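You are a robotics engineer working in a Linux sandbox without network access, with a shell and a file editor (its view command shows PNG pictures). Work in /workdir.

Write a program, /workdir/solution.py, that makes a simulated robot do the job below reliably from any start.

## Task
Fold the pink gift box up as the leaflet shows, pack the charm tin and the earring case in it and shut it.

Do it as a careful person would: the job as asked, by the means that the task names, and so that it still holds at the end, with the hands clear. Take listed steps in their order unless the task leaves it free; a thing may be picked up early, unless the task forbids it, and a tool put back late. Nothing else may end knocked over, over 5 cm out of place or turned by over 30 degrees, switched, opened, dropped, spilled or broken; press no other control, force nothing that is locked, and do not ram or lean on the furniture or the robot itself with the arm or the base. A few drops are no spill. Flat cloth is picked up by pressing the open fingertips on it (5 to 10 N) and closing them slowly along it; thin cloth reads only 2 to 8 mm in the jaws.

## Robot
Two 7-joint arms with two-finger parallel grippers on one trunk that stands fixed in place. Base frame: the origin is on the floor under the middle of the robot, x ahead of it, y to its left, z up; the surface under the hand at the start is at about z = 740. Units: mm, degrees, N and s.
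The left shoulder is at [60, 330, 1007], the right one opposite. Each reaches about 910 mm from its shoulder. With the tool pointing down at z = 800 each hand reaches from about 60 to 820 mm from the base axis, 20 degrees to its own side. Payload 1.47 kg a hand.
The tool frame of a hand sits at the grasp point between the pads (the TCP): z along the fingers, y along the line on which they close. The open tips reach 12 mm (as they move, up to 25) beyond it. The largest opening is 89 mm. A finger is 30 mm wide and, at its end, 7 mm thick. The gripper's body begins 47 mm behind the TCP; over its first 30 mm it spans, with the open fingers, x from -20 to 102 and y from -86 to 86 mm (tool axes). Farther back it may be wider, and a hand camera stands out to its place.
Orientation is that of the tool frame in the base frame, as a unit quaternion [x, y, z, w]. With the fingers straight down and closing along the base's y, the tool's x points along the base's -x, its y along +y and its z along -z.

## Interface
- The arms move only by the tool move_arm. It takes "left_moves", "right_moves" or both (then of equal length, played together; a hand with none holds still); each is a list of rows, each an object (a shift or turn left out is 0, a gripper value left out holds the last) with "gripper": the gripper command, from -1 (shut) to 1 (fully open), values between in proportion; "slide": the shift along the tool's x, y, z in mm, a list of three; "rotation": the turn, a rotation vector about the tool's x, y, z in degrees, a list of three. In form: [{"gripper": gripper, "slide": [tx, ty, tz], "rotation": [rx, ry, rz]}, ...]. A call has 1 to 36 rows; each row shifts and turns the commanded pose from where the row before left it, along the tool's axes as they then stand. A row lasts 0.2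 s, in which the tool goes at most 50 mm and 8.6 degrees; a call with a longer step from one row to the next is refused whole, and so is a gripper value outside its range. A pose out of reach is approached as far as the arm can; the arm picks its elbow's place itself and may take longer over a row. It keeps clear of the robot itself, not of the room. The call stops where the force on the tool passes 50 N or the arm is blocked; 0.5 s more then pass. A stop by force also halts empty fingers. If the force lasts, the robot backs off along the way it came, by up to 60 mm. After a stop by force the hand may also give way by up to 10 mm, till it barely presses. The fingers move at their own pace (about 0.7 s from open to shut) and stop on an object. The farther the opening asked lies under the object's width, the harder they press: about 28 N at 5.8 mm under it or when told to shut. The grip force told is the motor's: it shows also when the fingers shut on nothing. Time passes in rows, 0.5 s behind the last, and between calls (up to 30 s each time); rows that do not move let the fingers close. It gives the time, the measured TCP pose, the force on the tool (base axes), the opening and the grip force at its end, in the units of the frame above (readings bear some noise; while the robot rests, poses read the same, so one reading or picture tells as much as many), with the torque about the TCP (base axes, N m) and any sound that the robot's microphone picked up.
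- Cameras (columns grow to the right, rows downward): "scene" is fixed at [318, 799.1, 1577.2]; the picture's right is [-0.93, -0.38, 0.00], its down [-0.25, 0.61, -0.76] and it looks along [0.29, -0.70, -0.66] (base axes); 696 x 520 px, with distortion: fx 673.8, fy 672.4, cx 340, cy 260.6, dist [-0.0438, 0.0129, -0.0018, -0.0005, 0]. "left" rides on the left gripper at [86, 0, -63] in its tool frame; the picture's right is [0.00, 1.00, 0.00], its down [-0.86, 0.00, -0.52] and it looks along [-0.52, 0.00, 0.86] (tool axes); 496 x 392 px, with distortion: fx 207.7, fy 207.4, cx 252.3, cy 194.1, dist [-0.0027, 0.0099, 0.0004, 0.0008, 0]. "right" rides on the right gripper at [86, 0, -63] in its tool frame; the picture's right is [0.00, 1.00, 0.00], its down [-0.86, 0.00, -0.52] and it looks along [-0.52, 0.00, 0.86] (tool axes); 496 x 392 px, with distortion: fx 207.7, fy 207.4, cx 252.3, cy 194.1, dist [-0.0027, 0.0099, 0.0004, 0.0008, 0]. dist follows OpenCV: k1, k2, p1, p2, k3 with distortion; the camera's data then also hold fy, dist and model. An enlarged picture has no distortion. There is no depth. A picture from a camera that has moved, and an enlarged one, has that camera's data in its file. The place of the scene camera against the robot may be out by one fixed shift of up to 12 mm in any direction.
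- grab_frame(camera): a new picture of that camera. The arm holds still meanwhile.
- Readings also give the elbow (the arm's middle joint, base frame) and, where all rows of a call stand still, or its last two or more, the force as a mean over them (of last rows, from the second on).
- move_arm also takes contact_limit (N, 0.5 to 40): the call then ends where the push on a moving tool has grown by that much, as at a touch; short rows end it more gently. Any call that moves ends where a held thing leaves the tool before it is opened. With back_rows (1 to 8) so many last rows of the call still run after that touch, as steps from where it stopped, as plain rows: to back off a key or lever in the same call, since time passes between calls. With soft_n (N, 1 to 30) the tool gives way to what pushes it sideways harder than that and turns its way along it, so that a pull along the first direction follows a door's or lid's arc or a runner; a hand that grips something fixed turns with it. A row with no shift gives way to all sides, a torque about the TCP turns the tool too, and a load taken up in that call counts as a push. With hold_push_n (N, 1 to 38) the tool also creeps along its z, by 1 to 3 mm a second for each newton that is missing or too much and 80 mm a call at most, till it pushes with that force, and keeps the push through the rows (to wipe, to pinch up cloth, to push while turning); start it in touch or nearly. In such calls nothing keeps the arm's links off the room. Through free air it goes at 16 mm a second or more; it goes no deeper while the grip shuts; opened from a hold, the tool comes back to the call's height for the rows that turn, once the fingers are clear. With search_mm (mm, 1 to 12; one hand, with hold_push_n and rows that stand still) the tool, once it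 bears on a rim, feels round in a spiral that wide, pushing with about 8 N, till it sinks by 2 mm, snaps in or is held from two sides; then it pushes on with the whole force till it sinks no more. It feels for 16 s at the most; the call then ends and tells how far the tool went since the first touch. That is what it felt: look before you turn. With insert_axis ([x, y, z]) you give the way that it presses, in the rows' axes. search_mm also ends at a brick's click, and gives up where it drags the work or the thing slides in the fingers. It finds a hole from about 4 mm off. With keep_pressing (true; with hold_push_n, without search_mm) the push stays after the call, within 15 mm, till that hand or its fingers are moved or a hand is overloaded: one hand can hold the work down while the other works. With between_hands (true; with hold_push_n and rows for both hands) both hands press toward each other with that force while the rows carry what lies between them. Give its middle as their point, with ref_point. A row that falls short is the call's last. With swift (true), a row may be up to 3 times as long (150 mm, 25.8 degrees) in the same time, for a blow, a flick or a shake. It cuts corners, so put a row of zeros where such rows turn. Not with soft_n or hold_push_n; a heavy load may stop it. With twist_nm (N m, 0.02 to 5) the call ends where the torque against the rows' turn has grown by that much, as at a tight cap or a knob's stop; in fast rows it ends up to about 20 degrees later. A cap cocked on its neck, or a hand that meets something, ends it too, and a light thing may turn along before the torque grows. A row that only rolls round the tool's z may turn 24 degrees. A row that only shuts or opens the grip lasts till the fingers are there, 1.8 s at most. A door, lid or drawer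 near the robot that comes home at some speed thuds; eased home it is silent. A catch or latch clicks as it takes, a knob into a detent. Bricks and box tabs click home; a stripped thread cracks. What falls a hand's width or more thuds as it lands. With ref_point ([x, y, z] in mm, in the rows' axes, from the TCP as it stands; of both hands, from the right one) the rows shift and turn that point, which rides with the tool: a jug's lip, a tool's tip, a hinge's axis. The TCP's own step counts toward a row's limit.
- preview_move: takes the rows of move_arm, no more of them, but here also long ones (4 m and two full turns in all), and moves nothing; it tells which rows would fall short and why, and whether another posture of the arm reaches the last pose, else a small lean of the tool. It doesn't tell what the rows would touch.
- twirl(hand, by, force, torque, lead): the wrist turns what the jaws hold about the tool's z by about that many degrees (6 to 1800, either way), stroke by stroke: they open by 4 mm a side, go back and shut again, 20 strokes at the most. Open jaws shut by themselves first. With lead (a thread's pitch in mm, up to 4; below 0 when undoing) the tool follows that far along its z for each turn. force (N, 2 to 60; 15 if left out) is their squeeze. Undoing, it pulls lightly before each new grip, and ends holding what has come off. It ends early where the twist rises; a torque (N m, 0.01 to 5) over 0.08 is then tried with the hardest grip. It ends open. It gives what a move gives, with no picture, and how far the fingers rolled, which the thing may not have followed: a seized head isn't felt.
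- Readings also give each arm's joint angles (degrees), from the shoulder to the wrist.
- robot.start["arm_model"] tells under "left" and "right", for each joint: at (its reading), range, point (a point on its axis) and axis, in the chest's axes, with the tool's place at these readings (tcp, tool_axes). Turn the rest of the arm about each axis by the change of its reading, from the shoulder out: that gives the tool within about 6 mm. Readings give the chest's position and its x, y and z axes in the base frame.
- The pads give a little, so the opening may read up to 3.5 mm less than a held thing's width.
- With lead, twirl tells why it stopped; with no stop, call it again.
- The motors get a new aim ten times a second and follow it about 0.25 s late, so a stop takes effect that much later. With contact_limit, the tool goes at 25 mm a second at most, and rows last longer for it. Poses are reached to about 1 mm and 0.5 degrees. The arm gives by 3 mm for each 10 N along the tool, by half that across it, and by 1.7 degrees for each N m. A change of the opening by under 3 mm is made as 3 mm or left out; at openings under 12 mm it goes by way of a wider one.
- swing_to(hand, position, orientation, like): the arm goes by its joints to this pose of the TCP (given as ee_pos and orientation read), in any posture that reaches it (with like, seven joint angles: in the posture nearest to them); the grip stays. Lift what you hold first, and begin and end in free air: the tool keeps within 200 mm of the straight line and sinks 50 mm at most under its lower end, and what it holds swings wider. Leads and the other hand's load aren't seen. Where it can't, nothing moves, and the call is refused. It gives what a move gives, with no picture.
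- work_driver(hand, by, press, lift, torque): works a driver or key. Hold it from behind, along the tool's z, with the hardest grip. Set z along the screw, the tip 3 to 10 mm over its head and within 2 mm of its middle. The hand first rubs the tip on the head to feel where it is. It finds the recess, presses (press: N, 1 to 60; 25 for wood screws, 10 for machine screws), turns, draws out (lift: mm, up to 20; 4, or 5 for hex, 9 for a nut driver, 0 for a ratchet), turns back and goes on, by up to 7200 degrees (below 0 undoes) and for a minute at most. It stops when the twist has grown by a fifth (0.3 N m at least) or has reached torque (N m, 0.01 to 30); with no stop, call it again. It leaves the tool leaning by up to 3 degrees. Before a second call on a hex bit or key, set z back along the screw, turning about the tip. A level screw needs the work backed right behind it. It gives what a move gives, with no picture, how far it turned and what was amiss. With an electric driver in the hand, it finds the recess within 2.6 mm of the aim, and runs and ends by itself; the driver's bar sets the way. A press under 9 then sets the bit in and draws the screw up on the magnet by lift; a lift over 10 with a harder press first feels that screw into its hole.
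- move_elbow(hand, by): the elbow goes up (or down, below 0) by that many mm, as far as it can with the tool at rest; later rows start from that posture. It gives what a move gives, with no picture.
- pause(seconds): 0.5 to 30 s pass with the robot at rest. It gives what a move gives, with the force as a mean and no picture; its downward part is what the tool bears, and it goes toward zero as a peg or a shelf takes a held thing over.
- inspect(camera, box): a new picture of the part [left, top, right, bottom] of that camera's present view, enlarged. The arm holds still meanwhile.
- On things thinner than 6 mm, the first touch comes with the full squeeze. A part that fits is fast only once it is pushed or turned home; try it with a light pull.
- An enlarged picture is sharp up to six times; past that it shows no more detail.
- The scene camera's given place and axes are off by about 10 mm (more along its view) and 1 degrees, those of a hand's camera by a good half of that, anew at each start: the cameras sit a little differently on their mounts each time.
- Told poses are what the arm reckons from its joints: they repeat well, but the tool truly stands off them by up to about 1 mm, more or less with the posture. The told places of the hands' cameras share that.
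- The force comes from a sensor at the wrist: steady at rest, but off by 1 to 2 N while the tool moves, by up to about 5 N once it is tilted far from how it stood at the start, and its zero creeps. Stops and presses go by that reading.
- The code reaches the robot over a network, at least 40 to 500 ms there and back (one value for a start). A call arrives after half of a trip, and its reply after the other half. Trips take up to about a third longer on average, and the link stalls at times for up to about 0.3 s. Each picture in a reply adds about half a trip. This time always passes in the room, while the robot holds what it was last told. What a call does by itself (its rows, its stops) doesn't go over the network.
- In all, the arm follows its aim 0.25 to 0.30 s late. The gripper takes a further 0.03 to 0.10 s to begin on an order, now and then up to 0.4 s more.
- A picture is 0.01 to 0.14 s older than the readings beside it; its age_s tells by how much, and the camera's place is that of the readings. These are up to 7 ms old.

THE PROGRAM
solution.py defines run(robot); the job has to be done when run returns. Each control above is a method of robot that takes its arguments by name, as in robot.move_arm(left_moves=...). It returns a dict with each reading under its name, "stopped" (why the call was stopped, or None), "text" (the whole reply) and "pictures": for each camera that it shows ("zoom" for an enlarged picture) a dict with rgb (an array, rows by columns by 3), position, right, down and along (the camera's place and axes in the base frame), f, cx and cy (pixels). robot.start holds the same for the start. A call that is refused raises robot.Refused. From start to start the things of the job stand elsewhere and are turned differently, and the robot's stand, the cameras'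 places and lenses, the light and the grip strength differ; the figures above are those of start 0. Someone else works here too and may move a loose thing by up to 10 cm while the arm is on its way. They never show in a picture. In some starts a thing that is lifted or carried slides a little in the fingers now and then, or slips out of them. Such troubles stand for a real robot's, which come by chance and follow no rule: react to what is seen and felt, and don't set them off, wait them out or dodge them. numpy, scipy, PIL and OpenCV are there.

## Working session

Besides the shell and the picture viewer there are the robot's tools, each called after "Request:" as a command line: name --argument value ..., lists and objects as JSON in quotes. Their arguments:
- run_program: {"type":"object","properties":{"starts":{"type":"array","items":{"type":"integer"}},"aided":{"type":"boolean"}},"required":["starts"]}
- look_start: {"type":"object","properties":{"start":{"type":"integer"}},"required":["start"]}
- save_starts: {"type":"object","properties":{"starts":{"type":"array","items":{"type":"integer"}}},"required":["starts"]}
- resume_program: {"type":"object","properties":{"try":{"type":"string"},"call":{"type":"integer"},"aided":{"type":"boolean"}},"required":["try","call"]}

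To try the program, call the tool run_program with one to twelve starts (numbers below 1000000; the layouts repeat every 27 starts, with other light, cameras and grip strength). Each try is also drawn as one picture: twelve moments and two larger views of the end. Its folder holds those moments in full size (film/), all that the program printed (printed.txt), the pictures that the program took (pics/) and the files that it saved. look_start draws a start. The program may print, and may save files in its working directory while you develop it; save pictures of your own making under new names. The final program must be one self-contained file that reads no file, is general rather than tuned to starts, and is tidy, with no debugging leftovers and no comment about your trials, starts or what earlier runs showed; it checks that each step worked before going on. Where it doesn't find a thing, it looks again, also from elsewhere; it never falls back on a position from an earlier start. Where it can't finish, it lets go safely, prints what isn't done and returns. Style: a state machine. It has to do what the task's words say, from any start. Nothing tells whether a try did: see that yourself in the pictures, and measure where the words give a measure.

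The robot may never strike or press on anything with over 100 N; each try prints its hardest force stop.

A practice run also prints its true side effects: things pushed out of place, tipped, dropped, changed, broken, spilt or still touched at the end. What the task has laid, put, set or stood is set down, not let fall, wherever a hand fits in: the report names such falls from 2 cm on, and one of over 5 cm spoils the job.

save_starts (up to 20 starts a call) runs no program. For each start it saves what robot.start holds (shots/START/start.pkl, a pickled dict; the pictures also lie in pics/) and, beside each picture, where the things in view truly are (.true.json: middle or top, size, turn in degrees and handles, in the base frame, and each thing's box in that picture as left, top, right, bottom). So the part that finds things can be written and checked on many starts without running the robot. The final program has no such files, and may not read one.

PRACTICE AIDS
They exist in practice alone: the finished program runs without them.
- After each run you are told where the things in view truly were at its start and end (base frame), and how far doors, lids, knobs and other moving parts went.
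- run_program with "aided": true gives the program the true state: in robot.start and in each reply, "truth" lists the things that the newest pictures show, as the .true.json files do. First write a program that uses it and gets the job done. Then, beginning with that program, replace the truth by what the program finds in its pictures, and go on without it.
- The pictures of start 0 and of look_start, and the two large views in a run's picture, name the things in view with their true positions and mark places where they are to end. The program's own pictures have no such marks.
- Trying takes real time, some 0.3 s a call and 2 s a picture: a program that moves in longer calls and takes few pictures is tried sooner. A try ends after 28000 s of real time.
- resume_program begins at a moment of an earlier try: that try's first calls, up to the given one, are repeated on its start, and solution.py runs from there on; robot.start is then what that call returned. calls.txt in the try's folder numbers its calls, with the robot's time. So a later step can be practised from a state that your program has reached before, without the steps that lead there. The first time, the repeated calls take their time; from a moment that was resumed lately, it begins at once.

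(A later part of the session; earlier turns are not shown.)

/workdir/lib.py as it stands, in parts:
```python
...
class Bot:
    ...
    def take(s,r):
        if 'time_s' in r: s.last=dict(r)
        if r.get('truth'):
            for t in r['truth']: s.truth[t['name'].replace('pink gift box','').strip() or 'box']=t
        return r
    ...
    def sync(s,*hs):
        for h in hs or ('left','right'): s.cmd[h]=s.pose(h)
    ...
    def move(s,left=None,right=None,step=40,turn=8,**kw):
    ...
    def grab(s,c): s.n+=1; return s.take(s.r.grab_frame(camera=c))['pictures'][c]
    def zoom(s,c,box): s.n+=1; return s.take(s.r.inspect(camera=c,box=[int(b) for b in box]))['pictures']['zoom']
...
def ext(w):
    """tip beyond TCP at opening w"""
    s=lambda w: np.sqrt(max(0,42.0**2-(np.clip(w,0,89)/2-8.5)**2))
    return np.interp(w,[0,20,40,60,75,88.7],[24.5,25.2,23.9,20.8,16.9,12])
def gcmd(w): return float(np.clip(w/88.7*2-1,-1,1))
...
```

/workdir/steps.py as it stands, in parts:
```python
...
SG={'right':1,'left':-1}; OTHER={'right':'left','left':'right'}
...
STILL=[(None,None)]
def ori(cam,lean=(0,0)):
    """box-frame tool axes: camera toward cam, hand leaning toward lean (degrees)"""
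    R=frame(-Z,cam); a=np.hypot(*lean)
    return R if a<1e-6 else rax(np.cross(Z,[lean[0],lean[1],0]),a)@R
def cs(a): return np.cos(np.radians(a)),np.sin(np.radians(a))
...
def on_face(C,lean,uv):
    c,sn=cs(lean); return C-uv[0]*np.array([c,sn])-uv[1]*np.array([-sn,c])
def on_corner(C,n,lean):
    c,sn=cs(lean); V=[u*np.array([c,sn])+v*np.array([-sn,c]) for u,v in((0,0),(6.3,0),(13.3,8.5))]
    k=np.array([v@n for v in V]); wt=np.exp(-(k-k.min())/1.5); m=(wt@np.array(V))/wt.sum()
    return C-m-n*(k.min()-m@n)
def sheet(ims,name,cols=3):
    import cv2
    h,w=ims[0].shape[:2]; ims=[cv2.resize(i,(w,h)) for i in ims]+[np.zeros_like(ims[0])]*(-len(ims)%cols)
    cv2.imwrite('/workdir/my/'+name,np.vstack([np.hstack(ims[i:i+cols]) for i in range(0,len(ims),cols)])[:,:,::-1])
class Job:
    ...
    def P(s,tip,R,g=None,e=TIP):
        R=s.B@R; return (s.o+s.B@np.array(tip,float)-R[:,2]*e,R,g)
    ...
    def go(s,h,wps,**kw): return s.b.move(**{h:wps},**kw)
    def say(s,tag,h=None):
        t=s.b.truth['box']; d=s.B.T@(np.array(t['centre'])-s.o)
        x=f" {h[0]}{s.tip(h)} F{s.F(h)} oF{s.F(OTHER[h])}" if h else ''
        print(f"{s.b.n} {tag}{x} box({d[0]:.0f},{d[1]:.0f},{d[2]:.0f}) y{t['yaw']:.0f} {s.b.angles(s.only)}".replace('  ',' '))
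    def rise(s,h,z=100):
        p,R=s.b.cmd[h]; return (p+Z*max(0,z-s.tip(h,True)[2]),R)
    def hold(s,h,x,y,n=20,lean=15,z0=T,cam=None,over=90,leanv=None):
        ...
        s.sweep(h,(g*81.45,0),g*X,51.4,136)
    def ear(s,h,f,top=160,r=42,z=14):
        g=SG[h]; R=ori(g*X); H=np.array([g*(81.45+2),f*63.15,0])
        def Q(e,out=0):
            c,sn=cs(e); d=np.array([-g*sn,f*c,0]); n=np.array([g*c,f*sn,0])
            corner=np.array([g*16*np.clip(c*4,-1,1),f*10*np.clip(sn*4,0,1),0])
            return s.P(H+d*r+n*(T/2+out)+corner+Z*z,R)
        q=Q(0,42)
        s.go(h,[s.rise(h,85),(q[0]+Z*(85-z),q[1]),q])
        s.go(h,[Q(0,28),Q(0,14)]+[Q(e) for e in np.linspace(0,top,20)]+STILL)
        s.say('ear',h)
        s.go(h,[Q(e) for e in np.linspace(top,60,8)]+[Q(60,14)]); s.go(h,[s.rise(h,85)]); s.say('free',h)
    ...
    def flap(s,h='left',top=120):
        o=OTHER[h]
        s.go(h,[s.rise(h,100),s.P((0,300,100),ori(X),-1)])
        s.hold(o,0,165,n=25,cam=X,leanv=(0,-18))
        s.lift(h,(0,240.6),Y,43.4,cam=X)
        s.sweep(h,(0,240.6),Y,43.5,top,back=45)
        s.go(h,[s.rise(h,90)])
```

```bash
cd /workdir; cat >> steps.py <<'EOF'
    def nose(s,x,C,n,lean,sg=1):
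        """shut hand on the sg*y side, narrow face leading, its rounded corner touching C (surface normal n)"""
        c,sn=cs(lean); up=np.array([sg*sn,c]); away=np.array([sg*c,-sn])
        t=np.array(C)+4*np.array(n)+12*away-4*up
        return s.P((x,t[0],t[1]),ori(sg*Y,(0,sg*lean)),-1)
    def back(s,h='left',top=84,r=25):
        def Q(b,f,out=0):
            d=lambda a:np.array(cs(a)); n=d(b+f-90)
            return s.nose(0,np.array([66.5,1.35])+174.1*d(b)+r*d(b+f)+n*(1.35+out),n,30)
        q=Q(0,60,0); q=(q[0]+s.B@Y*25,q[1])
        s.go(h,[s.rise(h,90),(q[0]+Z*70,q[1]),q])
        s.go(h,[Q(0,60)]+[Q(b,f) for b,f in((1,66),(4,70),(8,72),(14,73))]+STILL); s.say('back',h)
        s.go(h,[Q(b,73) for b in np.arange(20,45,6)]+STILL); s.say('back',h)
        s.go(h,[Q(b,73) for b in np.linspace(50,top,6)]+STILL); s.say('back',h)
        s.go(h,[Q(b,73) for b in np.linspace(top,40,6)]+[Q(30,60,15)]); s.say('free',h)
    def rear(s,x,pad,lean,w):
        c,sn=cs(lean)
        return s.P((x,pad[0]+c*w/2,pad[1]-sn*w/2),ori(X,(0,lean)),gcmd(w) if w>0 else -1,ext(w))
    def lid1(s,h='left',lam=42):
        M=np.array([-1,1]); d=lambda a:np.array(cs(a))
        def lid(b,l,r): n=d(b+l-90); return np.array([66.5,1.35])+51.15*d(b)+r*d(b+l)+1.35*n,n
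        def Q(b,l,r,w=0,out=0):
            C,n=lid(b,l,r); return s.rear(0,on_corner((C+n*out)*M,n*M,lam)*M,lam,w)
        q=s.rear(0,on_face(lid(25,0,123)[0]*M,lam,(13.3,22))*M,lam,0)
        s.go(h,[(q[0]+s.B@Y*50+Z*30,q[1]),(q[0]+s.B@Y*30,q[1]),q]); s.say('behind',h)
        s.go(h,[s.rear(0,on_face(lid(b,2,123)[0]*M,lam,(13.3,22))*M,lam,0) for b in (33,40,47)]+[Q(b,5,108) for b in (53,60,68,76,84,90)]+STILL); s.say('up',h)
        s.go(h,[Q(90,l,r) for l,r in((12,100),(20,88),(28,76),(36,66),(45,58))]+STILL); s.say('45',h)
        s.Q=Q
    def lid2(s,h='left',lam=42):
        M=np.array([-1,1]); d=lambda a:np.array(cs(a)); o=OTHER[h]
        def Q(l,r,lean,w=None):
            n=d(l); C=np.array([66.5,52.5])+r*d(90+l)+1.35*n; p=on_corner(C*M,n*M,lean)*M
            return s.rear(0,p,lean,(68-p[0])/cs(lean)[0] if w is None else w)
        s.go(h,[Q(45,58,lam,w) for w in np.linspace(4,64,10)]+STILL); s.say('open',h)
        s.go(o,[s.rise(o,70),s.nose(0,(-110,80),(-1,0),10,-1)]); s.say('let go',o)
        s.go(h,[Q(52,58,lam,68),Q(58,58,lam),Q(65,58,lam)]+STILL); s.say(f'65 {s.b.last[h+"_width"]}',h)
        s.go(o,[s.nose(0,(y,z),(-1,0),10,-1) for y,z in((-85,86),(-75,86),(-65,82),(-57,78),(-50,76))]+STILL); s.say('tuck',o); s.say('',h)
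        s.b.move(**{h:[Q(70,58,38),Q(75,58,34)]+STILL,o:[s.nose(0,(y,z),(-1,0),10,-1) for y,z in((-52,69),(-54.5,63))]+STILL}); s.say('in',o); s.say('',h)
        s.go(o,[s.nose(0,(-70,66),(-1,0),10,-1),s.nose(0,(-85,75),(-1,0),10,-1)]); s.say('off',o)
        for l,lean in((80,28),(86,22),(91,17)):
            s.go(h,[Q(l,58,lean)]*2+STILL); s.say('down',h)
        p,R=s.b.cmd[h]; s.go(h,[(p+s.B@Y*4+Z*10,R),(p+s.B@Y*6+Z*60,R)]+STILL*3); s.say('free',h)
EOF
cat > solution.py <<'EOF'
import sys; sys.path.insert(0,'/workdir')
from steps import *
def run(robot):
    j=Job(robot); j.only='BW LID LLW RLW LF'; b=j.b; h='right'; ims=[]
    j.hold('right',0,-10,n=20,cam=X,leanv=(0,-10))
    j.back()
    j.go('right',[j.rise('right',90)])
    j.go('right',[j.P((0,-70,100),ori(X-Y)),j.P((0,-70,100),ori(-Y))])
    j.hold('right',0,-63,n=20,cam=-Y,leanv=(0,-28),z0=49)
    j.lid1()
    b.grab('scene')
EOF
tail -2 runs/025_start21/calls.txt
```

```text
136 308.3 s move_arm
137 308.4 s grab_frame
```

Request:
resume_program --try "runs/025_start21" --call 136 --aided true

```text
start 21: the program ran to its end; ended at 340 s after 15 calls; force stops 0; side effects: set box front is still touched; set box roll is still touched; picture: runs/026_start21/film.png
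truly, at the start (base frame, mm): pink gift box middle [529.0, 27.0, 741.0], turned -97.0 degrees; charm tin middle [531.0, 275.0, 748.0], turned 51.0 degrees; pink gift box inside top [531.0, 27.0, 743.0], turned -97.0 degrees; earring case middle [484.0, -339.0, 748.0], turned -147.0 degrees; pink gift box left front ear middle [451.0, 144.0, 741.0], turned to -0.0 degrees (shut 90.0, open 0.0); pink gift box right front ear middle [424.0, -68.0, 741.0], turned to -0.0 degrees (shut 90.0, open 0.0); pink gift box left side middle [543.0, 133.0, 741.0], turned to -0.0 degrees (shut 90.0, open 0.0); pink gift box wall top middle [409.0, 42.0, 741.0], turned to -0.0 degrees (shut 90.0, open 0.0); pink gift box right side middle [516.0, -80.0, 741.0], turned to -0.0 degrees (shut 90.0, open 0.0); pink gift box front wall middle [438.0, 38.0, 741.0], turned to -0.0 degrees (shut 90.0, open 0.0); pink gift box inner wall middle [381.0, 45.0, 741.0], turned to -0.0 degrees (shut 90.0, open 0.0); pink gift box right back ear middle [607.0, -91.0, 741.0], turned to 0.0 degrees (shut 90.0, open 0.0); pink gift box left back ear middle [634.0, 121.0, 741.0], turned to 0.0 degrees (shut 90.0, open 0.0); pink gift box back wall middle [621.0, 15.0, 741.0], turned to -0.0 degrees (shut 90.0, open 0.0); pink gift box right lid wing middle [698.0, -91.0, 741.0], turned to 0.0 degrees (shut 90.0, open 0.0); pink gift box left lid wing middle [722.0, 99.0, 741.0], turned to 0.0 degrees (shut 90.0, open 0.0)
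truly, at the end (base frame, mm): pink gift box middle [515.0, -95.0, 741.0], turned 0.0 degrees; charm tin middle [531.0, 275.0, 748.0], turned 51.0 degrees; pink gift box inside top [515.0, -93.0, 743.0], turned 0.0 degrees; pink gift box wall top middle [515.0, -158.0, 793.0], turned to 81.0 degrees (shut 90.0, open 0.0); pink gift box front wall middle [515.0, -162.0, 767.0], turned to 89.5 degrees (shut 90.0, open 0.0); pink gift box inner wall middle [515.0, -154.0, 768.0], turned to 98.1 degrees (shut 90.0, open 0.0); pink gift box left front ear middle [462.0, -158.0, 768.0], turned to 89.7 degrees (shut 90.0, open 0.0); pink gift box left back ear middle [462.0, -26.0, 768.0], turned to 79.5 degrees (shut 90.0, open 0.0); pink gift box right back ear middle [570.0, -26.0, 768.0], turned to 78.3 degrees (shut 90.0, open 0.0); pink gift box back wall middle [516.0, -2.0, 742.0], turned to 0.7 degrees (shut 90.0, open 0.0); pink gift box right side middle [597.0, -95.0, 767.0], turned to 88.7 degrees (shut 90.0, open 0.0); pink gift box left side middle [433.0, -94.0, 767.0], turned to 88.7 degrees (shut 90.0, open 0.0); pink gift box lid middle [516.0, 85.0, 742.0], turned to -0.7 degrees (shut 90.0, open 0.0); pink gift box left lid wing middle [439.0, 88.0, 761.0], turned to 90.0 degrees (shut 90.0, open 0.0); pink gift box right lid wing middle [593.0, 87.0, 761.0], turned to 90.3 degrees (shut 90.0, open 0.0); pink gift box lid flap middle [517.0, 156.0, 760.0], turned to 60.0 degrees (shut 90.0, open 0.0)
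truly, parts that move: pink gift box left front ear turns from 90 (shut) to 0 (open) degrees: -0 at the start, -0 to 89.7 on the way, 89.7 at the end; pink gift box right front ear turns from 90 (shut) to 0 (open) degrees: -0 at the start, -0 to 89.7 on the way, 89.7 at the end; pink gift box left side turns from 90 (shut) to 0 (open) degrees: -0 at the start, -0 to 88.9 on the way, 88.7 at the end; pink gift box wall top turns from 90 (shut) to 0 (open) degrees: -0 at the start, -0 to 81 on the way, 81 at the end; pink gift box right side turns from 90 (shut) to 0 (open) degrees: -0 at the start, -0 to 88.9 on the way, 88.7 at the end; pink gift box front wall turns from 90 (shut) to 0 (open) degrees: -0 at the start, -0 to 89.6 on the way, 89.5 at the end; pink gift box inner wall turns from 90 (shut) to 0 (open) degrees: -0 at the start, -0 to 100.7 on the way, 98.1 at the end; pink gift box right back ear turns from 90 (shut) to 0 (open) degrees: 0 at the start, 0 to 78.4 on the way, 78.3 at the end
2 hold r[ 0.5 -10.9  3.6] F[ 1.  1.3 21. ] oF[-0.3 -0.1 -0.1] box(0,0,2) y0 LLW=90 LF=60 RLW=90
4 back l[ -0.6 250.  59. ] F[-0.6 0.2 -0.3] oF[ 1.1 1.1 20.5] box(0,0,2) y0 BW=9 LLW=90 LID=8 LF=73 RLW=90
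5 back l[ -0.6 193.1 137.9] F[-0.5 -0.5 0. ] oF[ 0.7 1.3 20.9] box(0,0,1) y0 LLW=90 LF=60 RLW=90
6 back l[ 0.2 71.8 179.3] F[-0.6 -0.4 -0.1] oF[ 0.6 1.4 21. ] box(0,0,1) y0 LLW=90 LF=60 RLW=90
7 free l[ -1. 245.8 103.1] F[-0.5 -0.7 0.1] oF[ 0.6 1. 21. ] box(0,0,1) y0 LLW=90 LF=60 RLW=90
11 hold r[ 1.9 -64.5 54.4] F[-0.1 -1.4 21.5] oF[-0.5 -0.6 0.1] box(0,0,2) y0 LLW=90 LF=60 RLW=90
12 behind l[ 0.3 219.4 48.7] F[-0.6 -1.1 0.4] oF[-0.3 -1.9 21.9] box(0,0,1) y0 LLW=90 LF=60 RLW=90
13 up l[ 0.1 62.8 153.5] F[-0.8 -0.4 0.4] oF[ 0.1 -1.7 21.2] box(0,0,1) y0 LLW=90 LF=60 RLW=90
14 45 l[ 0.2 29.1 91.8] F[-0.6 -0.8 0.4] oF[ 0.2 -1.9 21. ] box(0,0,1) y0 LLW=90 LF=60 RLW=90
```

```bash
cd /workdir; cat >> steps.py <<'EOF'
    def back(s,h='left'):
        d=lambda a:np.array(cs(a))
        def Q(b,l,f,w=0,r=14,off=0):
            a=b+l+f; t=np.array([66.5,1.35])+51.15*d(b)+122.95*d(b+l)+r*d(a)+off*d(a-90)
            return s.P((0,t[0],t[1]),ori(X,(0,90-a)),gcmd(w) if w else -1,ext(w))
        s.go(h,[s.rise(h,90),Q(0,0,70,40,r=90,off=3),Q(0,0,70,40,off=3)])
        s.go(h,[Q(0,0,70,20,off=1),Q(0,0,70)]+STILL*3); s.say(f'pinch {s.b.last[h+"_width"]}',h)
        W=[(3,6,69),(8,12,67),(16,18,64),(26,22,60),(38,24,55),(50,25,50),(62,25,45)]
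        s.go(h,[Q(*w) for w in W]+STILL); s.say('up',h)
        s.go(h,[Q(*w) for w in[(50,20,50),(38,15,54),(28,10,57)]]+STILL); s.say('down',h)
        s.go(h,[Q(28,10,57,40)]*3+[Q(28,10,57,40,r=75)]); s.say('free',h)
EOF
sed -i "s/q=s.rear(0,on_face(lid(25,0,123)/q=s.rear(0,on_face(lid(20,8,123)/; s/lid(b,2,123)\[0\]\*M,lam,(13.3,22))\*M,lam,0) for b in (33,40,47)\]+\[Q(b,5,108) for b in (53,60,68,76,84,90)\]/lid(b,12,123)[0]*M,lam,(13.3,22))*M,lam,0) for b in (26,32,38)]+[Q(b,15,108) for b in (44,52,60,68,76,84,90)]/; s/((12,100),(20,88)/((17,100),(22,88)/" steps.py
sed -i "s/s.go(h,\[(q\[0\]+s.B@Y\*50+Z\*30,q\[1\]),/s.go(h,[(s.b.cmd[h][0]+s.B@Y*70,None),(q[0]+s.B@Y*50+Z*30,q[1]),/" steps.py
```

```text
(no output)
```

Request:
resume_program --try "runs/025_start21" --call 136 --aided true

```text
start 21: the program ran to its end; ended at 344 s after 15 calls; force stops 1, the hardest at 73 N; side effects: set box roll is still touched; set box flap is still touched; picture: runs/027_start21/film.png
truly, at the start (base frame, mm): pink gift box middle [529.0, 27.0, 741.0], turned -97.0 degrees; charm tin middle [531.0, 275.0, 748.0], turned 51.0 degrees; pink gift box inside top [531.0, 27.0, 743.0], turned -97.0 degrees; earring case middle [484.0, -339.0, 748.0], turned -147.0 degrees; pink gift box left front ear middle [451.0, 144.0, 741.0], turned to -0.0 degrees (shut 90.0, open 0.0); pink gift box right front ear middle [424.0, -68.0, 741.0], turned to -0.0 degrees (shut 90.0, open 0.0); pink gift box left side middle [543.0, 133.0, 741.0], turned to -0.0 degrees (shut 90.0, open 0.0); pink gift box wall top middle [409.0, 42.0, 741.0], turned to -0.0 degrees (shut 90.0, open 0.0); pink gift box right side middle [516.0, -80.0, 741.0], turned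 to -0.0 degrees (shut 90.0, open 0.0); pink gift box front wall middle [438.0, 38.0, 741.0], turned to -0.0 degrees (shut 90.0, open 0.0); pink gift box inner wall middle [381.0, 45.0, 741.0], turned to -0.0 degrees (shut 90.0, open 0.0); pink gift box right back ear middle [607.0, -91.0, 741.0], turned to 0.0 degrees (shut 90.0, open 0.0); pink gift box left back ear middle [634.0, 121.0, 741.0], turned to 0.0 degrees (shut 90.0, open 0.0); pink gift box back wall middle [621.0, 15.0, 741.0], turned to -0.0 degrees (shut 90.0, open 0.0); pink gift box right lid wing middle [698.0, -91.0, 741.0], turned to 0.0 degrees (shut 90.0, open 0.0); pink gift box left lid wing middle [722.0, 99.0, 741.0], turned to 0.0 degrees (shut 90.0, open 0.0)
truly, at the end (base frame, mm): pink gift box middle [519.0, -100.0, 741.0], turned -3.0 degrees; charm tin middle [532.0, 261.0, 748.0], turned 52.0 degrees; pink gift box wall top middle [515.0, -163.0, 793.0], turned to 77.3 degrees (shut 90.0, open 0.0); pink gift box lid flap middle [522.0, -32.0, 869.0], turned to 77.7 degrees (shut 90.0, open 0.0); pink gift box front wall middle [515.0, -166.0, 767.0], turned to 89.6 degrees (shut 90.0, open 0.0); pink gift box inner wall middle [515.0, -159.0, 769.0], turned to 101.7 degrees (shut 90.0, open 0.0); pink gift box lid middle [524.0, 3.0, 810.0], turned to 94.2 degrees (shut 90.0, open 0.0); pink gift box left lid wing middle [446.0, -12.0, 808.0], turned to 90.2 degrees (shut 90.0, open 0.0); pink gift box right lid wing middle [600.0, -20.0, 808.0], turned to 90.4 degrees (shut 90.0, open 0.0); pink gift box right side middle [601.0, -104.0, 767.0], turned to 88.6 degrees (shut 90.0, open 0.0); pink gift box left side middle [437.0, -95.0, 767.0], turned to 88.6 degrees (shut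 90.0, open 0.0); pink gift box left back ear middle [468.0, -36.0, 768.0], turned to 95.3 degrees (shut 90.0, open 0.0); pink gift box right back ear middle [576.0, -42.0, 768.0], turned to 95.2 degrees (shut 90.0, open 0.0); pink gift box back wall middle [524.0, -8.0, 746.0], turned to 9.1 degrees (shut 90.0, open 0.0); leaflet middle [946.0, 10.0, 873.0], turned -90.0 degrees
truly, parts that move: pink gift box left front ear turns from 90 (shut) to 0 (open) degrees: -0 at the start, -0 to -0 on the way, -0 at the end; pink gift box right front ear turns from 90 (shut) to 0 (open) degrees: -0 at the start, -0 to -0 on the way, -0 at the end; pink gift box left side turns from 90 (shut) to 0 (open) degrees: -0 at the start, -0 to 88.7 on the way, 88.6 at the end; pink gift box wall top turns from 90 (shut) to 0 (open) degrees: -0 at the start, -0 to 80.4 on the way, 77.3 at the end; pink gift box right side turns from 90 (shut) to 0 (open) degrees: -0 at the start, -0 to 88.6 on the way, 88.6 at the end; pink gift box front wall turns from 90 (shut) to 0 (open) degrees: -0 at the start, -0 to 89.6 on the way, 89.6 at the end; pink gift box inner wall turns from 90 (shut) to 0 (open) degrees: -0 at the start, -0 to 101.7 on the way, 101.7 at the end; pink gift box right back ear turns from 90 (shut) to 0 (open) degrees: 0 at the start, 0 to 95.4 on the way, 95.2 at the end
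2 hold r[ 0.5 -10.9  3.6] F[ 1.  1.3 21. ] oF[-0.3 -0.1 -0.1] box(0,0,2) y0 LLW=90 LF=60 RLW=90
4 pinch 2.9 l[ -0.1 246.1 14.4] F[-0.8 1.5 -0. ] oF[ 0.8 1.5 20.8] box(0,0,1) y0 LLW=90 LF=70 RLW=90
  !! 5 left hand out of reach, approached as far as the arm can: row 12 (row 12: the arm would meet the other arm; short by 39.0 mm and 7.0 degrees)
5 up l[ -0.7 126.1 167.3] F[-0.1 1.5 -8.1] oF[-1.1 -1.1 25.4] box(0,0,6) y0 BW=26 LLW=90 LID=50 LF=44 RLW=90
6 down l[ -0.3 228.  91. ] F[ -0.1 -10.  -4.5] oF[ 0.3 1.6 22.5] box(0,2,4) y0 BW=14 LLW=90 LID=11 LF=59 RLW=90
7 free l[ -0.6 237.5 150. ] F[-0.5 -0.2 -0.1] oF[ 0.6 3.4 20.8] box(0,2,2) y0 BW=6 LLW=90 LID=18 LF=56 RLW=90
11 hold r[ 4.1 -63.2 54.9] F[-0.1 -0.6 22.4] oF[-0.3 -0.3 0.2] box(0,0,2) y-1 BW=6 LLW=90 LID=18 LF=56 RLW=90
12 behind l[ -1.6 237.6 23.9] F[-0.8 -0.6 0.3] oF[ 0.3 -0.9 21.7] box(0,0,2) y-1 BW=6 LLW=90 LID=18 LF=56 RLW=90
13 up l[ -1.6 78.3 148.2] F[-1.1 -0.  0.2] oF[-0.3 -2.6 21.5] box(0,0,4) y-1 BW=22 LLW=90 LID=82 LF=56 RLW=90
  stop 14 stopped in row 5 (left hand): the force 
14 45 l[ 8.  69.4 136.7] F[-1.9 2.  5. ] oF[ 0.1 -0.3 1. ] box(5,-4,1) y-3 BW=8 LLW=90 LID=95 LF=80 RLW=90
```

```bash
cd /workdir
python - <<'EOF'
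s=open('steps.py').read()
s=s.replace("""    def ear(s,h,f,top=160,r=42,z=14):
        g=SG[h]; R=ori(g*X); H=np.array([g*(81.45+2),f*63.15,0])""","""    def ear(s,h,f,top=160,r=42,z=14,g=None,e0=0,dx=2):
        R=ori(X if g else SG[h]*X); g=g or SG[h]; H=np.array([g*(81.45+dx),f*63.15,0])""")
s=s.replace("""        q=Q(0,42)
        s.go(h,[s.rise(h,85),(q[0]+Z*(85-z),q[1]),q])
        s.go(h,[Q(0,28),Q(0,14)]+[Q(e) for e in np.linspace(0,top,20)]+STILL)""","""        q=Q(0,42) if e0==0 else Q(e0,6)
        s.go(h,[s.rise(h,85),(q[0]+Z*(85-z),q[1]),q])
        s.go(h,([Q(0,28),Q(0,14)] if e0==0 else [])+[Q(e) for e in np.linspace(e0,top,20)]+STILL)""")
open('steps.py','w').write(s)
EOF
cat > solution.py <<'EOF'
import sys; sys.path.insert(0,'/workdir')
from steps import *
def run(robot):
    j=Job(robot); j.only='BW LID LLW RLW LF LBE RBE'; b=j.b; h='right'; ims=[]
    j.go('right',[j.P((0,-70,100),ori(X-Y)),j.P((0,-70,100),ori(-Y))])
    j.hold('right',0,-63,n=22,cam=-Y,leanv=(0,-28),z0=49)
    for g in(1,-1): j.ear('left',1,top=179,z=22,g=g,e0=65,dx=0)
    j.back()
    b.grab('scene')
EOF
```

```text
(no output)
```

Request:
resume_program --try "runs/025_start21" --call 136 --aided true

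```text
start 21: the program ran to its end; ended at 351 s after 17 calls; force stops 0; side effects: set box front is still touched; set box roll is still touched; picture: runs/028_start21/film.png
truly, at the start (base frame, mm): pink gift box middle [529.0, 27.0, 741.0], turned -97.0 degrees; charm tin middle [531.0, 275.0, 748.0], turned 51.0 degrees; pink gift box inside top [531.0, 27.0, 743.0], turned -97.0 degrees; earring case middle [484.0, -339.0, 748.0], turned -147.0 degrees; pink gift box left front ear middle [451.0, 144.0, 741.0], turned to -0.0 degrees (shut 90.0, open 0.0); pink gift box right front ear middle [424.0, -68.0, 741.0], turned to -0.0 degrees (shut 90.0, open 0.0); pink gift box left side middle [543.0, 133.0, 741.0], turned to -0.0 degrees (shut 90.0, open 0.0); pink gift box wall top middle [409.0, 42.0, 741.0], turned to -0.0 degrees (shut 90.0, open 0.0); pink gift box right side middle [516.0, -80.0, 741.0], turned to -0.0 degrees (shut 90.0, open 0.0); pink gift box front wall middle [438.0, 38.0, 741.0], turned to -0.0 degrees (shut 90.0, open 0.0); pink gift box inner wall middle [381.0, 45.0, 741.0], turned to -0.0 degrees (shut 90.0, open 0.0); pink gift box right back ear middle [607.0, -91.0, 741.0], turned to 0.0 degrees (shut 90.0, open 0.0); pink gift box left back ear middle [634.0, 121.0, 741.0], turned to 0.0 degrees (shut 90.0, open 0.0); pink gift box back wall middle [621.0, 15.0, 741.0], turned to -0.0 degrees (shut 90.0, open 0.0); pink gift box right lid wing middle [698.0, -91.0, 741.0], turned to 0.0 degrees (shut 90.0, open 0.0); pink gift box left lid wing middle [722.0, 99.0, 741.0], turned to 0.0 degrees (shut 90.0, open 0.0)
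truly, at the end (base frame, mm): pink gift box middle [515.0, -92.0, 741.0], turned 1.0 degrees; charm tin middle [531.0, 275.0, 748.0], turned 51.0 degrees; pink gift box inside top [515.0, -90.0, 743.0], turned 1.0 degrees; earring case middle [484.0, -339.0, 748.0], turned -147.0 degrees; pink gift box wall top middle [516.0, -155.0, 793.0], turned to 78.3 degrees (shut 90.0, open 0.0); pink gift box front wall middle [516.0, -158.0, 767.0], turned to 90.5 degrees (shut 90.0, open 0.0); pink gift box inner wall middle [516.0, -151.0, 769.0], turned to 100.7 degrees (shut 90.0, open 0.0); pink gift box lid flap middle [511.0, 127.0, 848.0], turned to 57.0 degrees (shut 90.0, open 0.0); pink gift box left side middle [433.0, -94.0, 767.0], turned to 88.7 degrees (shut 90.0, open 0.0); pink gift box right side middle [597.0, -91.0, 767.0], turned to 88.7 degrees (shut 90.0, open 0.0); pink gift box lid middle [512.0, 73.0, 796.0], turned to 4.7 degrees (shut 90.0, open 0.0); pink gift box right lid wing middle [589.0, 67.0, 813.0], turned to 90.3 degrees (shut 90.0, open 0.0); pink gift box left lid wing middle [435.0, 65.0, 813.0], turned to 90.0 degrees (shut 90.0, open 0.0); pink gift box left back ear middle [460.0, -31.0, 768.0], turned to 91.5 degrees (shut 90.0, open 0.0); pink gift box right back ear middle [567.0, -28.0, 768.0], turned to 90.7 degrees (shut 90.0, open 0.0); pink gift box back wall middle [513.0, -2.0, 753.0], turned to 26.2 degrees (shut 90.0, open 0.0)
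truly, parts that move: pink gift box left front ear turns from 90 (shut) to 0 (open) degrees: -0 at the start, -0 to -0 on the way, -0 at the end; pink gift box right front ear turns from 90 (shut) to 0 (open) degrees: -0 at the start, -0 to -0 on the way, -0 at the end; pink gift box left side turns from 90 (shut) to 0 (open) degrees: -0 at the start, -0 to 88.7 on the way, 88.7 at the end; pink gift box wall top turns from 90 (shut) to 0 (open) degrees: -0 at the start, -0 to 78.4 on the way, 78.3 at the end; pink gift box right side turns from 90 (shut) to 0 (open) degrees: -0 at the start, -0 to 88.7 on the way, 88.7 at the end; pink gift box front wall turns from 90 (shut) to 0 (open) degrees: -0 at the start, -0 to 90.5 on the way, 90.5 at the end; pink gift box inner wall turns from 90 (shut) to 0 (open) degrees: -0 at the start, -0 to 100.7 on the way, 100.7 at the end; pink gift box right back ear turns from 90 (shut) to 0 (open) degrees: 0 at the start, 0 to 172 on the way, 90.7 at the end
3 hold r[ -0.4 -65.2 53.7] F[-0.1 -0.3 22.4] oF[-0.2 -0.2 -0.1] box(0,0,2) y0 LBE=80 LLW=90 LF=60 RBE=78 RLW=90
5 ear l[61. 23.3 21.1] F[-4.1 2.4 1. ] oF[ 0.9 -0.9 21.4] box(1,0,2) y-1 LBE=80 LLW=90 LF=60 RBE=172 RLW=90
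7 free l[ 68.2 107.  84.6] F[-0.4 -0.5 -0.1] oF[ 0.5 -1.2 21.6] box(1,0,2) y-1 LBE=80 LLW=90 LF=60 RBE=91 RLW=90
9 ear l[-61.7 23.  22.1] F[ 3.6 1.8 -0.2] oF[-0.9 -2.1 22.1] box(-2,0,2) y1 LBE=172 LLW=90 LF=60 RBE=91 RLW=90
11 free l[-69.6 106.3 83.9] F[-0.7 -0.1 0.1] oF[-0.4 -1.8 21.4] box(-2,0,2) y1 LBE=92 LLW=90 LF=60 RBE=91 RLW=90
13 pinch 3.1 l[ -0.3 246.  14.9] F[-1.  2.  0.2] oF[ 0.1 -2. 20.4] box(-2,0,1) y1 LBE=92 LLW=90 LF=70 RBE=91 RLW=90
14 up l[ 0.5 88.8 182. ] F[4.3 1.1 1.6] oF[ 0.6 -2.6 18.6] box(-3,1,1) y2 BW=69 LBE=92 LLW=90 LID=15 LF=48 RBE=91 RLW=90
15 down l[ 0.7 208.5 116.2] F[1.8 3.8 2.6] oF[ 0.4 -3. 18.2] box(-2,2,1) y1 BW=29 LBE=92 LLW=90 LID=10 LF=57 RBE=91 RLW=90
16 free l[ -1. 200.5 176.5] F[-0.5 -0.3 -0.1] oF[ 0.5 -2.6 18. ] box(-2,2,1) y1 BW=26 LBE=92 LLW=90 LID=5 LF=57 RBE=91 RLW=90
```

```bash
cd /workdir; sed -i "s/q=s.rear(0,on_face(lid(20,8,123)/q=s.rear(0,on_face(lid(18,4,123)/; s/lid(b,12,123)\[0\]\*M,lam,(13.3,22))\*M,lam,0) for b in (26,32,38)\]+\[Q(b,15,108)/lid(b,7,123)[0]*M,lam,(13.3,22))*M,lam,0) for b in (24,31,38)]+[Q(b,10,108)/" steps.py
cat > solution.py <<'EOF'
import sys; sys.path.insert(0,'/workdir')
from steps import *
def run(robot):
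    j=Job(robot); j.only='BW LID LLW RLW LF'; b=j.b; h='right'; ims=[]
    j.lid1()
    ims.append(b.zoom('scene',(250,130,490,310))['rgb'])
    sheet(ims,'s1.jpg',1)
EOF
tail -2 runs/028_start21/calls.txt
```

```text
152 351.4 s move_arm
153 351.4 s grab_frame
```

Request:
resume_program --try "runs/028_start21" --call 152 --aided true

```text
start 21: the program ran to its end; ended at 359 s after 4 calls; force stops 0; side effects: set box front is still touched; set box roll is still touched; set box lid is still touched; picture: runs/029_start21/film.png
truly, at the start (base frame, mm): pink gift box middle [529.0, 27.0, 741.0], turned -97.0 degrees; charm tin middle [531.0, 275.0, 748.0], turned 51.0 degrees; pink gift box inside top [531.0, 27.0, 743.0], turned -97.0 degrees; earring case middle [484.0, -339.0, 748.0], turned -147.0 degrees; pink gift box left front ear middle [451.0, 144.0, 741.0], turned to -0.0 degrees (shut 90.0, open 0.0); pink gift box right front ear middle [424.0, -68.0, 741.0], turned to -0.0 degrees (shut 90.0, open 0.0); pink gift box left side middle [543.0, 133.0, 741.0], turned to -0.0 degrees (shut 90.0, open 0.0); pink gift box wall top middle [409.0, 42.0, 741.0], turned to -0.0 degrees (shut 90.0, open 0.0); pink gift box right side middle [516.0, -80.0, 741.0], turned to -0.0 degrees (shut 90.0, open 0.0); pink gift box front wall middle [438.0, 38.0, 741.0], turned to -0.0 degrees (shut 90.0, open 0.0); pink gift box inner wall middle [381.0, 45.0, 741.0], turned to -0.0 degrees (shut 90.0, open 0.0); pink gift box right back ear middle [607.0, -91.0, 741.0], turned to 0.0 degrees (shut 90.0, open 0.0); pink gift box left back ear middle [634.0, 121.0, 741.0], turned to 0.0 degrees (shut 90.0, open 0.0); pink gift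 box back wall middle [621.0, 15.0, 741.0], turned to -0.0 degrees (shut 90.0, open 0.0); pink gift box right lid wing middle [698.0, -91.0, 741.0], turned to 0.0 degrees (shut 90.0, open 0.0); pink gift box left lid wing middle [722.0, 99.0, 741.0], turned to 0.0 degrees (shut 90.0, open 0.0)
truly, at the end (base frame, mm): pink gift box middle [515.0, -92.0, 741.0], turned 1.0 degrees; charm tin middle [531.0, 275.0, 748.0], turned 51.0 degrees; pink gift box lid middle [514.0, -68.0, 837.0], turned to 43.0 degrees (shut 90.0, open 0.0); pink gift box wall top middle [516.0, -155.0, 793.0], turned to 78.3 degrees (shut 90.0, open 0.0); pink gift box front wall middle [516.0, -158.0, 767.0], turned to 90.5 degrees (shut 90.0, open 0.0); pink gift box inner wall middle [516.0, -151.0, 769.0], turned to 100.7 degrees (shut 90.0, open 0.0); pink gift box left front ear middle [463.0, -156.0, 768.0], turned to 90.8 degrees (shut 90.0, open 0.0); pink gift box lid flap middle [515.0, -131.0, 878.0], turned to 57.0 degrees (shut 90.0, open 0.0); pink gift box back wall middle [514.0, -26.0, 767.0], turned to 90.5 degrees (shut 90.0, open 0.0); pink gift box right lid wing middle [592.0, -83.0, 826.0], turned to 90.3 degrees (shut 90.0, open 0.0); pink gift box left lid wing middle [438.0, -85.0, 826.0], turned to 90.0 degrees (shut 90.0, open 0.0); pink gift box right back ear middle [567.0, -28.0, 768.0], turned to 90.7 degrees (shut 90.0, open 0.0); pink gift box left back ear middle [460.0, -30.0, 768.0], turned to 91.5 degrees (shut 90.0, open 0.0); pink gift box left side middle [433.0, -93.0, 767.0], turned to 88.7 degrees (shut 90.0, open 0.0); pink gift box right side middle [597.0, -90.0, 767.0], turned to 88.7 degrees (shut 90.0, open 0.0); leaflet middle [946.0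, 10.0, 873.0], turned -90.0 degrees
truly, parts that move: pink gift box left front ear turns from 90 (shut) to 0 (open) degrees: -0 at the start, -0 to 90.8 on the way, 90.8 at the end; pink gift box right front ear turns from 90 (shut) to 0 (open) degrees: -0 at the start, -0 to -0 on the way, -0 at the end; pink gift box left side turns from 90 (shut) to 0 (open) degrees: -0 at the start, -0 to 88.7 on the way, 88.7 at the end; pink gift box wall top turns from 90 (shut) to 0 (open) degrees: -0 at the start, -0 to 78.4 on the way, 78.3 at the end; pink gift box right side turns from 90 (shut) to 0 (open) degrees: -0 at the start, -0 to 88.7 on the way, 88.7 at the end; pink gift box front wall turns from 90 (shut) to 0 (open) degrees: -0 at the start, -0 to 90.5 on the way, 90.5 at the end; pink gift box inner wall turns from 90 (shut) to 0 (open) degrees: -0 at the start, -0 to 100.7 on the way, 100.7 at the end; pink gift box right back ear turns from 90 (shut) to 0 (open) degrees: 0 at the start, 0 to 172 on the way, 90.7 at the end
1 behind l[ 0.4 224.1 36.6] F[-0.7 -0.8 0. ] oF[ 1.6 -2. 17. ] box(0,0,1) y1 BW=26 LLW=90 LID=5 LF=57 RLW=90
2 up l[ 0.1 53.7 153.7] F[-1.1 -0.3 0.2] oF[ 1.4 -2.3 16.9] box(0,0,2) y1 BW=88 LLW=90 LID=13 LF=57 RLW=90
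3 45 l[ 0.2 29.5 93.4] F[-0.6 -0.3 2.2] oF[ 1.3 -2.4 16.8] box(0,0,1) y1 BW=90 LLW=90 LID=43 LF=57 RLW=90
```

View /workdir/my/s1.jpg

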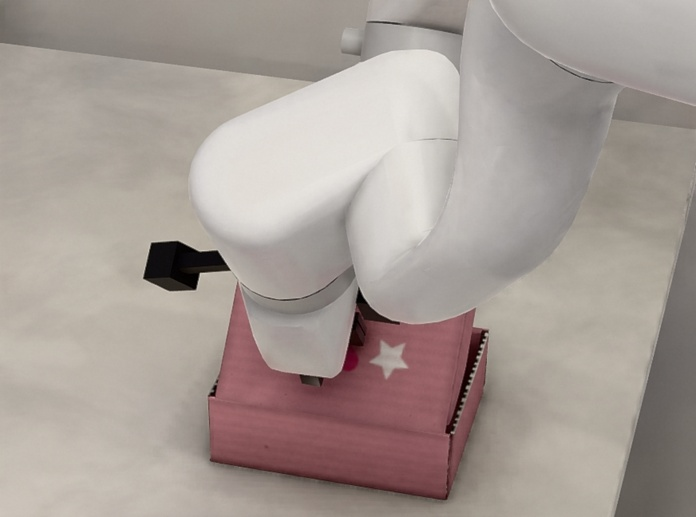

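```bash
cd /workdir; python - <<'EOF'
s=open('steps.py').read()
s=s.replace("""s.go(o,[s.rise(o,70),s.nose(0,(-110,80),(-1,0),10,-1)]); s.say('let go',o)""","""s.go(o,[s.rise(o,78),s.nose(0,(-115,95),(-1,0),28,-1)]); s.b.sync(o); s.go(o,[s.nose(0,(-110,80),(-1,0),10,-1)]); s.say('let go',o)""")
open('steps.py','w').write(s)
EOF
cat > solution.py <<'EOF'
import sys; sys.path.insert(0,'/workdir')
from steps import *
def run(robot):
    j=Job(robot); j.only='BW LID LLW RLW LF'; b=j.b; h='right'; ims=[]
    j.lid2()
    j.go('left',[j.P((0,250,200),ori(X))]); b.take(robot.pause(seconds=20)); j.say('end')
    ims.append(b.zoom('scene',(280,170,440,290))['rgb'])
    sheet(ims,'s1.jpg',1)
EOF
tail -2 runs/029_start21/calls.txt
```

```text
155 359.1 s move_arm
156 359.2 s inspect
```

Request:
resume_program --try "runs/029_start21" --call 155 --aided true

```text
start 21: the program ran to its end; ended at 399 s after 14 calls; force stops 0; side effects: none; picture: runs/030_start21/film.png
truly, at the start (base frame, mm): pink gift box middle [529.0, 27.0, 741.0], turned -97.0 degrees; charm tin middle [531.0, 275.0, 748.0], turned 51.0 degrees; pink gift box inside top [531.0, 27.0, 743.0], turned -97.0 degrees; earring case middle [484.0, -339.0, 748.0], turned -147.0 degrees; pink gift box left front ear middle [451.0, 144.0, 741.0], turned to -0.0 degrees (shut 90.0, open 0.0); pink gift box right front ear middle [424.0, -68.0, 741.0], turned to -0.0 degrees (shut 90.0, open 0.0); pink gift box left side middle [543.0, 133.0, 741.0], turned to -0.0 degrees (shut 90.0, open 0.0); pink gift box wall top middle [409.0, 42.0, 741.0], turned to -0.0 degrees (shut 90.0, open 0.0); pink gift box right side middle [516.0, -80.0, 741.0], turned to -0.0 degrees (shut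 90.0, open 0.0); pink gift box front wall middle [438.0, 38.0, 741.0], turned to -0.0 degrees (shut 90.0, open 0.0); pink gift box inner wall middle [381.0, 45.0, 741.0], turned to -0.0 degrees (shut 90.0, open 0.0); pink gift box right back ear middle [607.0, -91.0, 741.0], turned to 0.0 degrees (shut 90.0, open 0.0); pink gift box left back ear middle [634.0, 121.0, 741.0], turned to 0.0 degrees (shut 90.0, open 0.0); pink gift box back wall middle [621.0, 15.0, 741.0], turned to -0.0 degrees (shut 90.0, open 0.0); pink gift box right lid wing middle [698.0, -91.0, 741.0], turned to 0.0 degrees (shut 90.0, open 0.0); pink gift box left lid wing middle [722.0, 99.0, 741.0], turned to 0.0 degrees (shut 90.0, open 0.0)
truly, at the end (base frame, mm): pink gift box middle [515.0, -227.0, 741.0], turned 2.0 degrees; charm tin middle [531.0, 275.0, 748.0], turned 51.0 degrees; pink gift box inside top [515.0, -225.0, 743.0], turned 2.0 degrees; earring case middle [484.0, -339.0, 748.0], turned -147.0 degrees; pink gift box right back ear middle [566.0, -162.0, 768.0], turned to 90.3 degrees (shut 90.0, open 0.0); pink gift box back wall middle [512.0, -142.0, 760.0], turned to 46.2 degrees (shut 90.0, open 0.0); pink gift box left back ear middle [459.0, -166.0, 768.0], turned to 91.0 degrees (shut 90.0, open 0.0); pink gift box lid middle [510.0, -101.0, 835.0], turned to 21.4 degrees (shut 90.0, open 0.0); pink gift box wall top middle [517.0, -290.0, 793.0], turned to 78.2 degrees (shut 90.0, open 0.0); pink gift box right side middle [597.0, -224.0, 767.0], turned to 88.7 degrees (shut 90.0, open 0.0); pink gift box right lid wing middle [588.0, -115.0, 845.0], turned to 90.3 degrees (shut 90.0, open 0.0); pink gift box inner wall middle [517.0, -286.0, 769.0], turned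 to 100.8 degrees (shut 90.0, open 0.0); pink gift box left side middle [433.0, -230.0, 767.0], turned to 88.7 degrees (shut 90.0, open 0.0); pink gift box left lid wing middle [434.0, -120.0, 845.0], turned to 90.0 degrees (shut 90.0, open 0.0); pink gift box front wall middle [517.0, -293.0, 767.0], turned to 89.6 degrees (shut 90.0, open 0.0); pink gift box left front ear middle [464.0, -292.0, 768.0], turned to 89.6 degrees (shut 90.0, open 0.0)
truly, parts that move: pink gift box left front ear turns from 90 (shut) to 0 (open) degrees: -0 at the start, -0 to 89.6 on the way, 89.6 at the end; pink gift box right front ear turns from 90 (shut) to 0 (open) degrees: -0 at the start, -0 to -0 on the way, -0 at the end; pink gift box left side turns from 90 (shut) to 0 (open) degrees: -0 at the start, -0 to 88.7 on the way, 88.7 at the end; pink gift box wall top turns from 90 (shut) to 0 (open) degrees: -0 at the start, -0 to 78.3 on the way, 78.2 at the end; pink gift box right side turns from 90 (shut) to 0 (open) degrees: -0 at the start, -0 to 88.7 on the way, 88.7 at the end; pink gift box front wall turns from 90 (shut) to 0 (open) degrees: -0 at the start, -0 to 90.5 on the way, 89.6 at the end; pink gift box inner wall turns from 90 (shut) to 0 (open) degrees: -0 at the start, -0 to 100.8 on the way, 100.8 at the end; pink gift box right back ear turns from 90 (shut) to 0 (open) degrees: 0 at the start, 0 to 90.7 on the way, 90.3 at the end
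1 open l[-0.1 52.7 71.1] F[-0.5 -0.3 1.9] oF[ 1.1 -3. 16.8] box(0,0,1) y1 BW=90 LLW=90 LID=44 LF=57 RLW=90
3 let go r[  0.9 -126.4  73.9] F[-0. -0.8 -0.7] oF[-0.8 -0.7 0.1] box(-1,-101,1) y1 BW=50 LLW=90 LID=22 LF=57 RLW=90
4 65 70.5 l[ 0.3 41.2 53.4] F[-0.7 -0.7 0.3] oF[-0.3 -0.4 -0.5] box(-1,-109,1) y1 BW=50 LLW=90 LID=23 LF=57 RLW=90
5 tuck r[ 0. -65.8 69.5] F[-0.1 -0.4 -0.5] oF[-0.8 -0.6 0.1] box(-1,-110,1) y1 BW=49 LLW=90 LID=22 LF=57 RLW=90
5 l[ 0.3 41.3 53.4] F[-0.8 -0.6 0.1] oF[-0.1 -0.4 -0.5] box(-1,-110,1) y1 BW=49 LLW=90 LID=22 LF=57 RLW=90
6 in r[ 0.1 -70.7 56.6] F[-0. -0.2 -0.4] oF[-0.4 -0.4 0.1] box(-1,-114,1) y1 BW=52 LLW=90 LID=23 LF=57 RLW=90
6 l[ 0.3 39.4 49.1] F[-0.4 -0.4 0.1] oF[-0. -0.2 -0.4] box(-1,-114,1) y1 BW=52 LLW=90 LID=23 LF=57 RLW=90
7 off r[ -0.4 -100.8  68.7] F[ 0.1 -0.6 -0.2] oF[-0.9 -0.6 0.1] box(-1,-115,1) y1 BW=52 LLW=90 LID=23 LF=57 RLW=90
8 down l[ 0.6 38.9 48.3] F[-0.4 -0.3 -0. ] oF[-0.3 -0.3 -0.5] box(-1,-120,1) y2 BW=54 LLW=90 LID=23 LF=57 RLW=90
9 down l[ 0.3 38.5 46.2] F[-0.3 -0.5 -0.1] oF[-0.3 -0.3 -0.4] box(-2,-128,1) y2 BW=54 LLW=90 LID=23 LF=57 RLW=90
10 down l[ 0.6 38.6 43.8] F[-0.4 -0.3 0.1] oF[-0.3 -0.4 -0.3] box(-2,-134,1) y2 BW=54 LLW=90 LID=23 LF=57 RLW=90
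11 free l[ 0.5 43.9 103. ] F[-0.7 -0.4 0.5] oF[-0.3 -0.5 -0.3] box(-2,-135,1) y2 BW=48 LLW=90 LID=22 LF=57 RLW=90
12 end box(-2,-135,1) y2 BW=46 LLW=90 LID=21 LF=57 RLW=90
```

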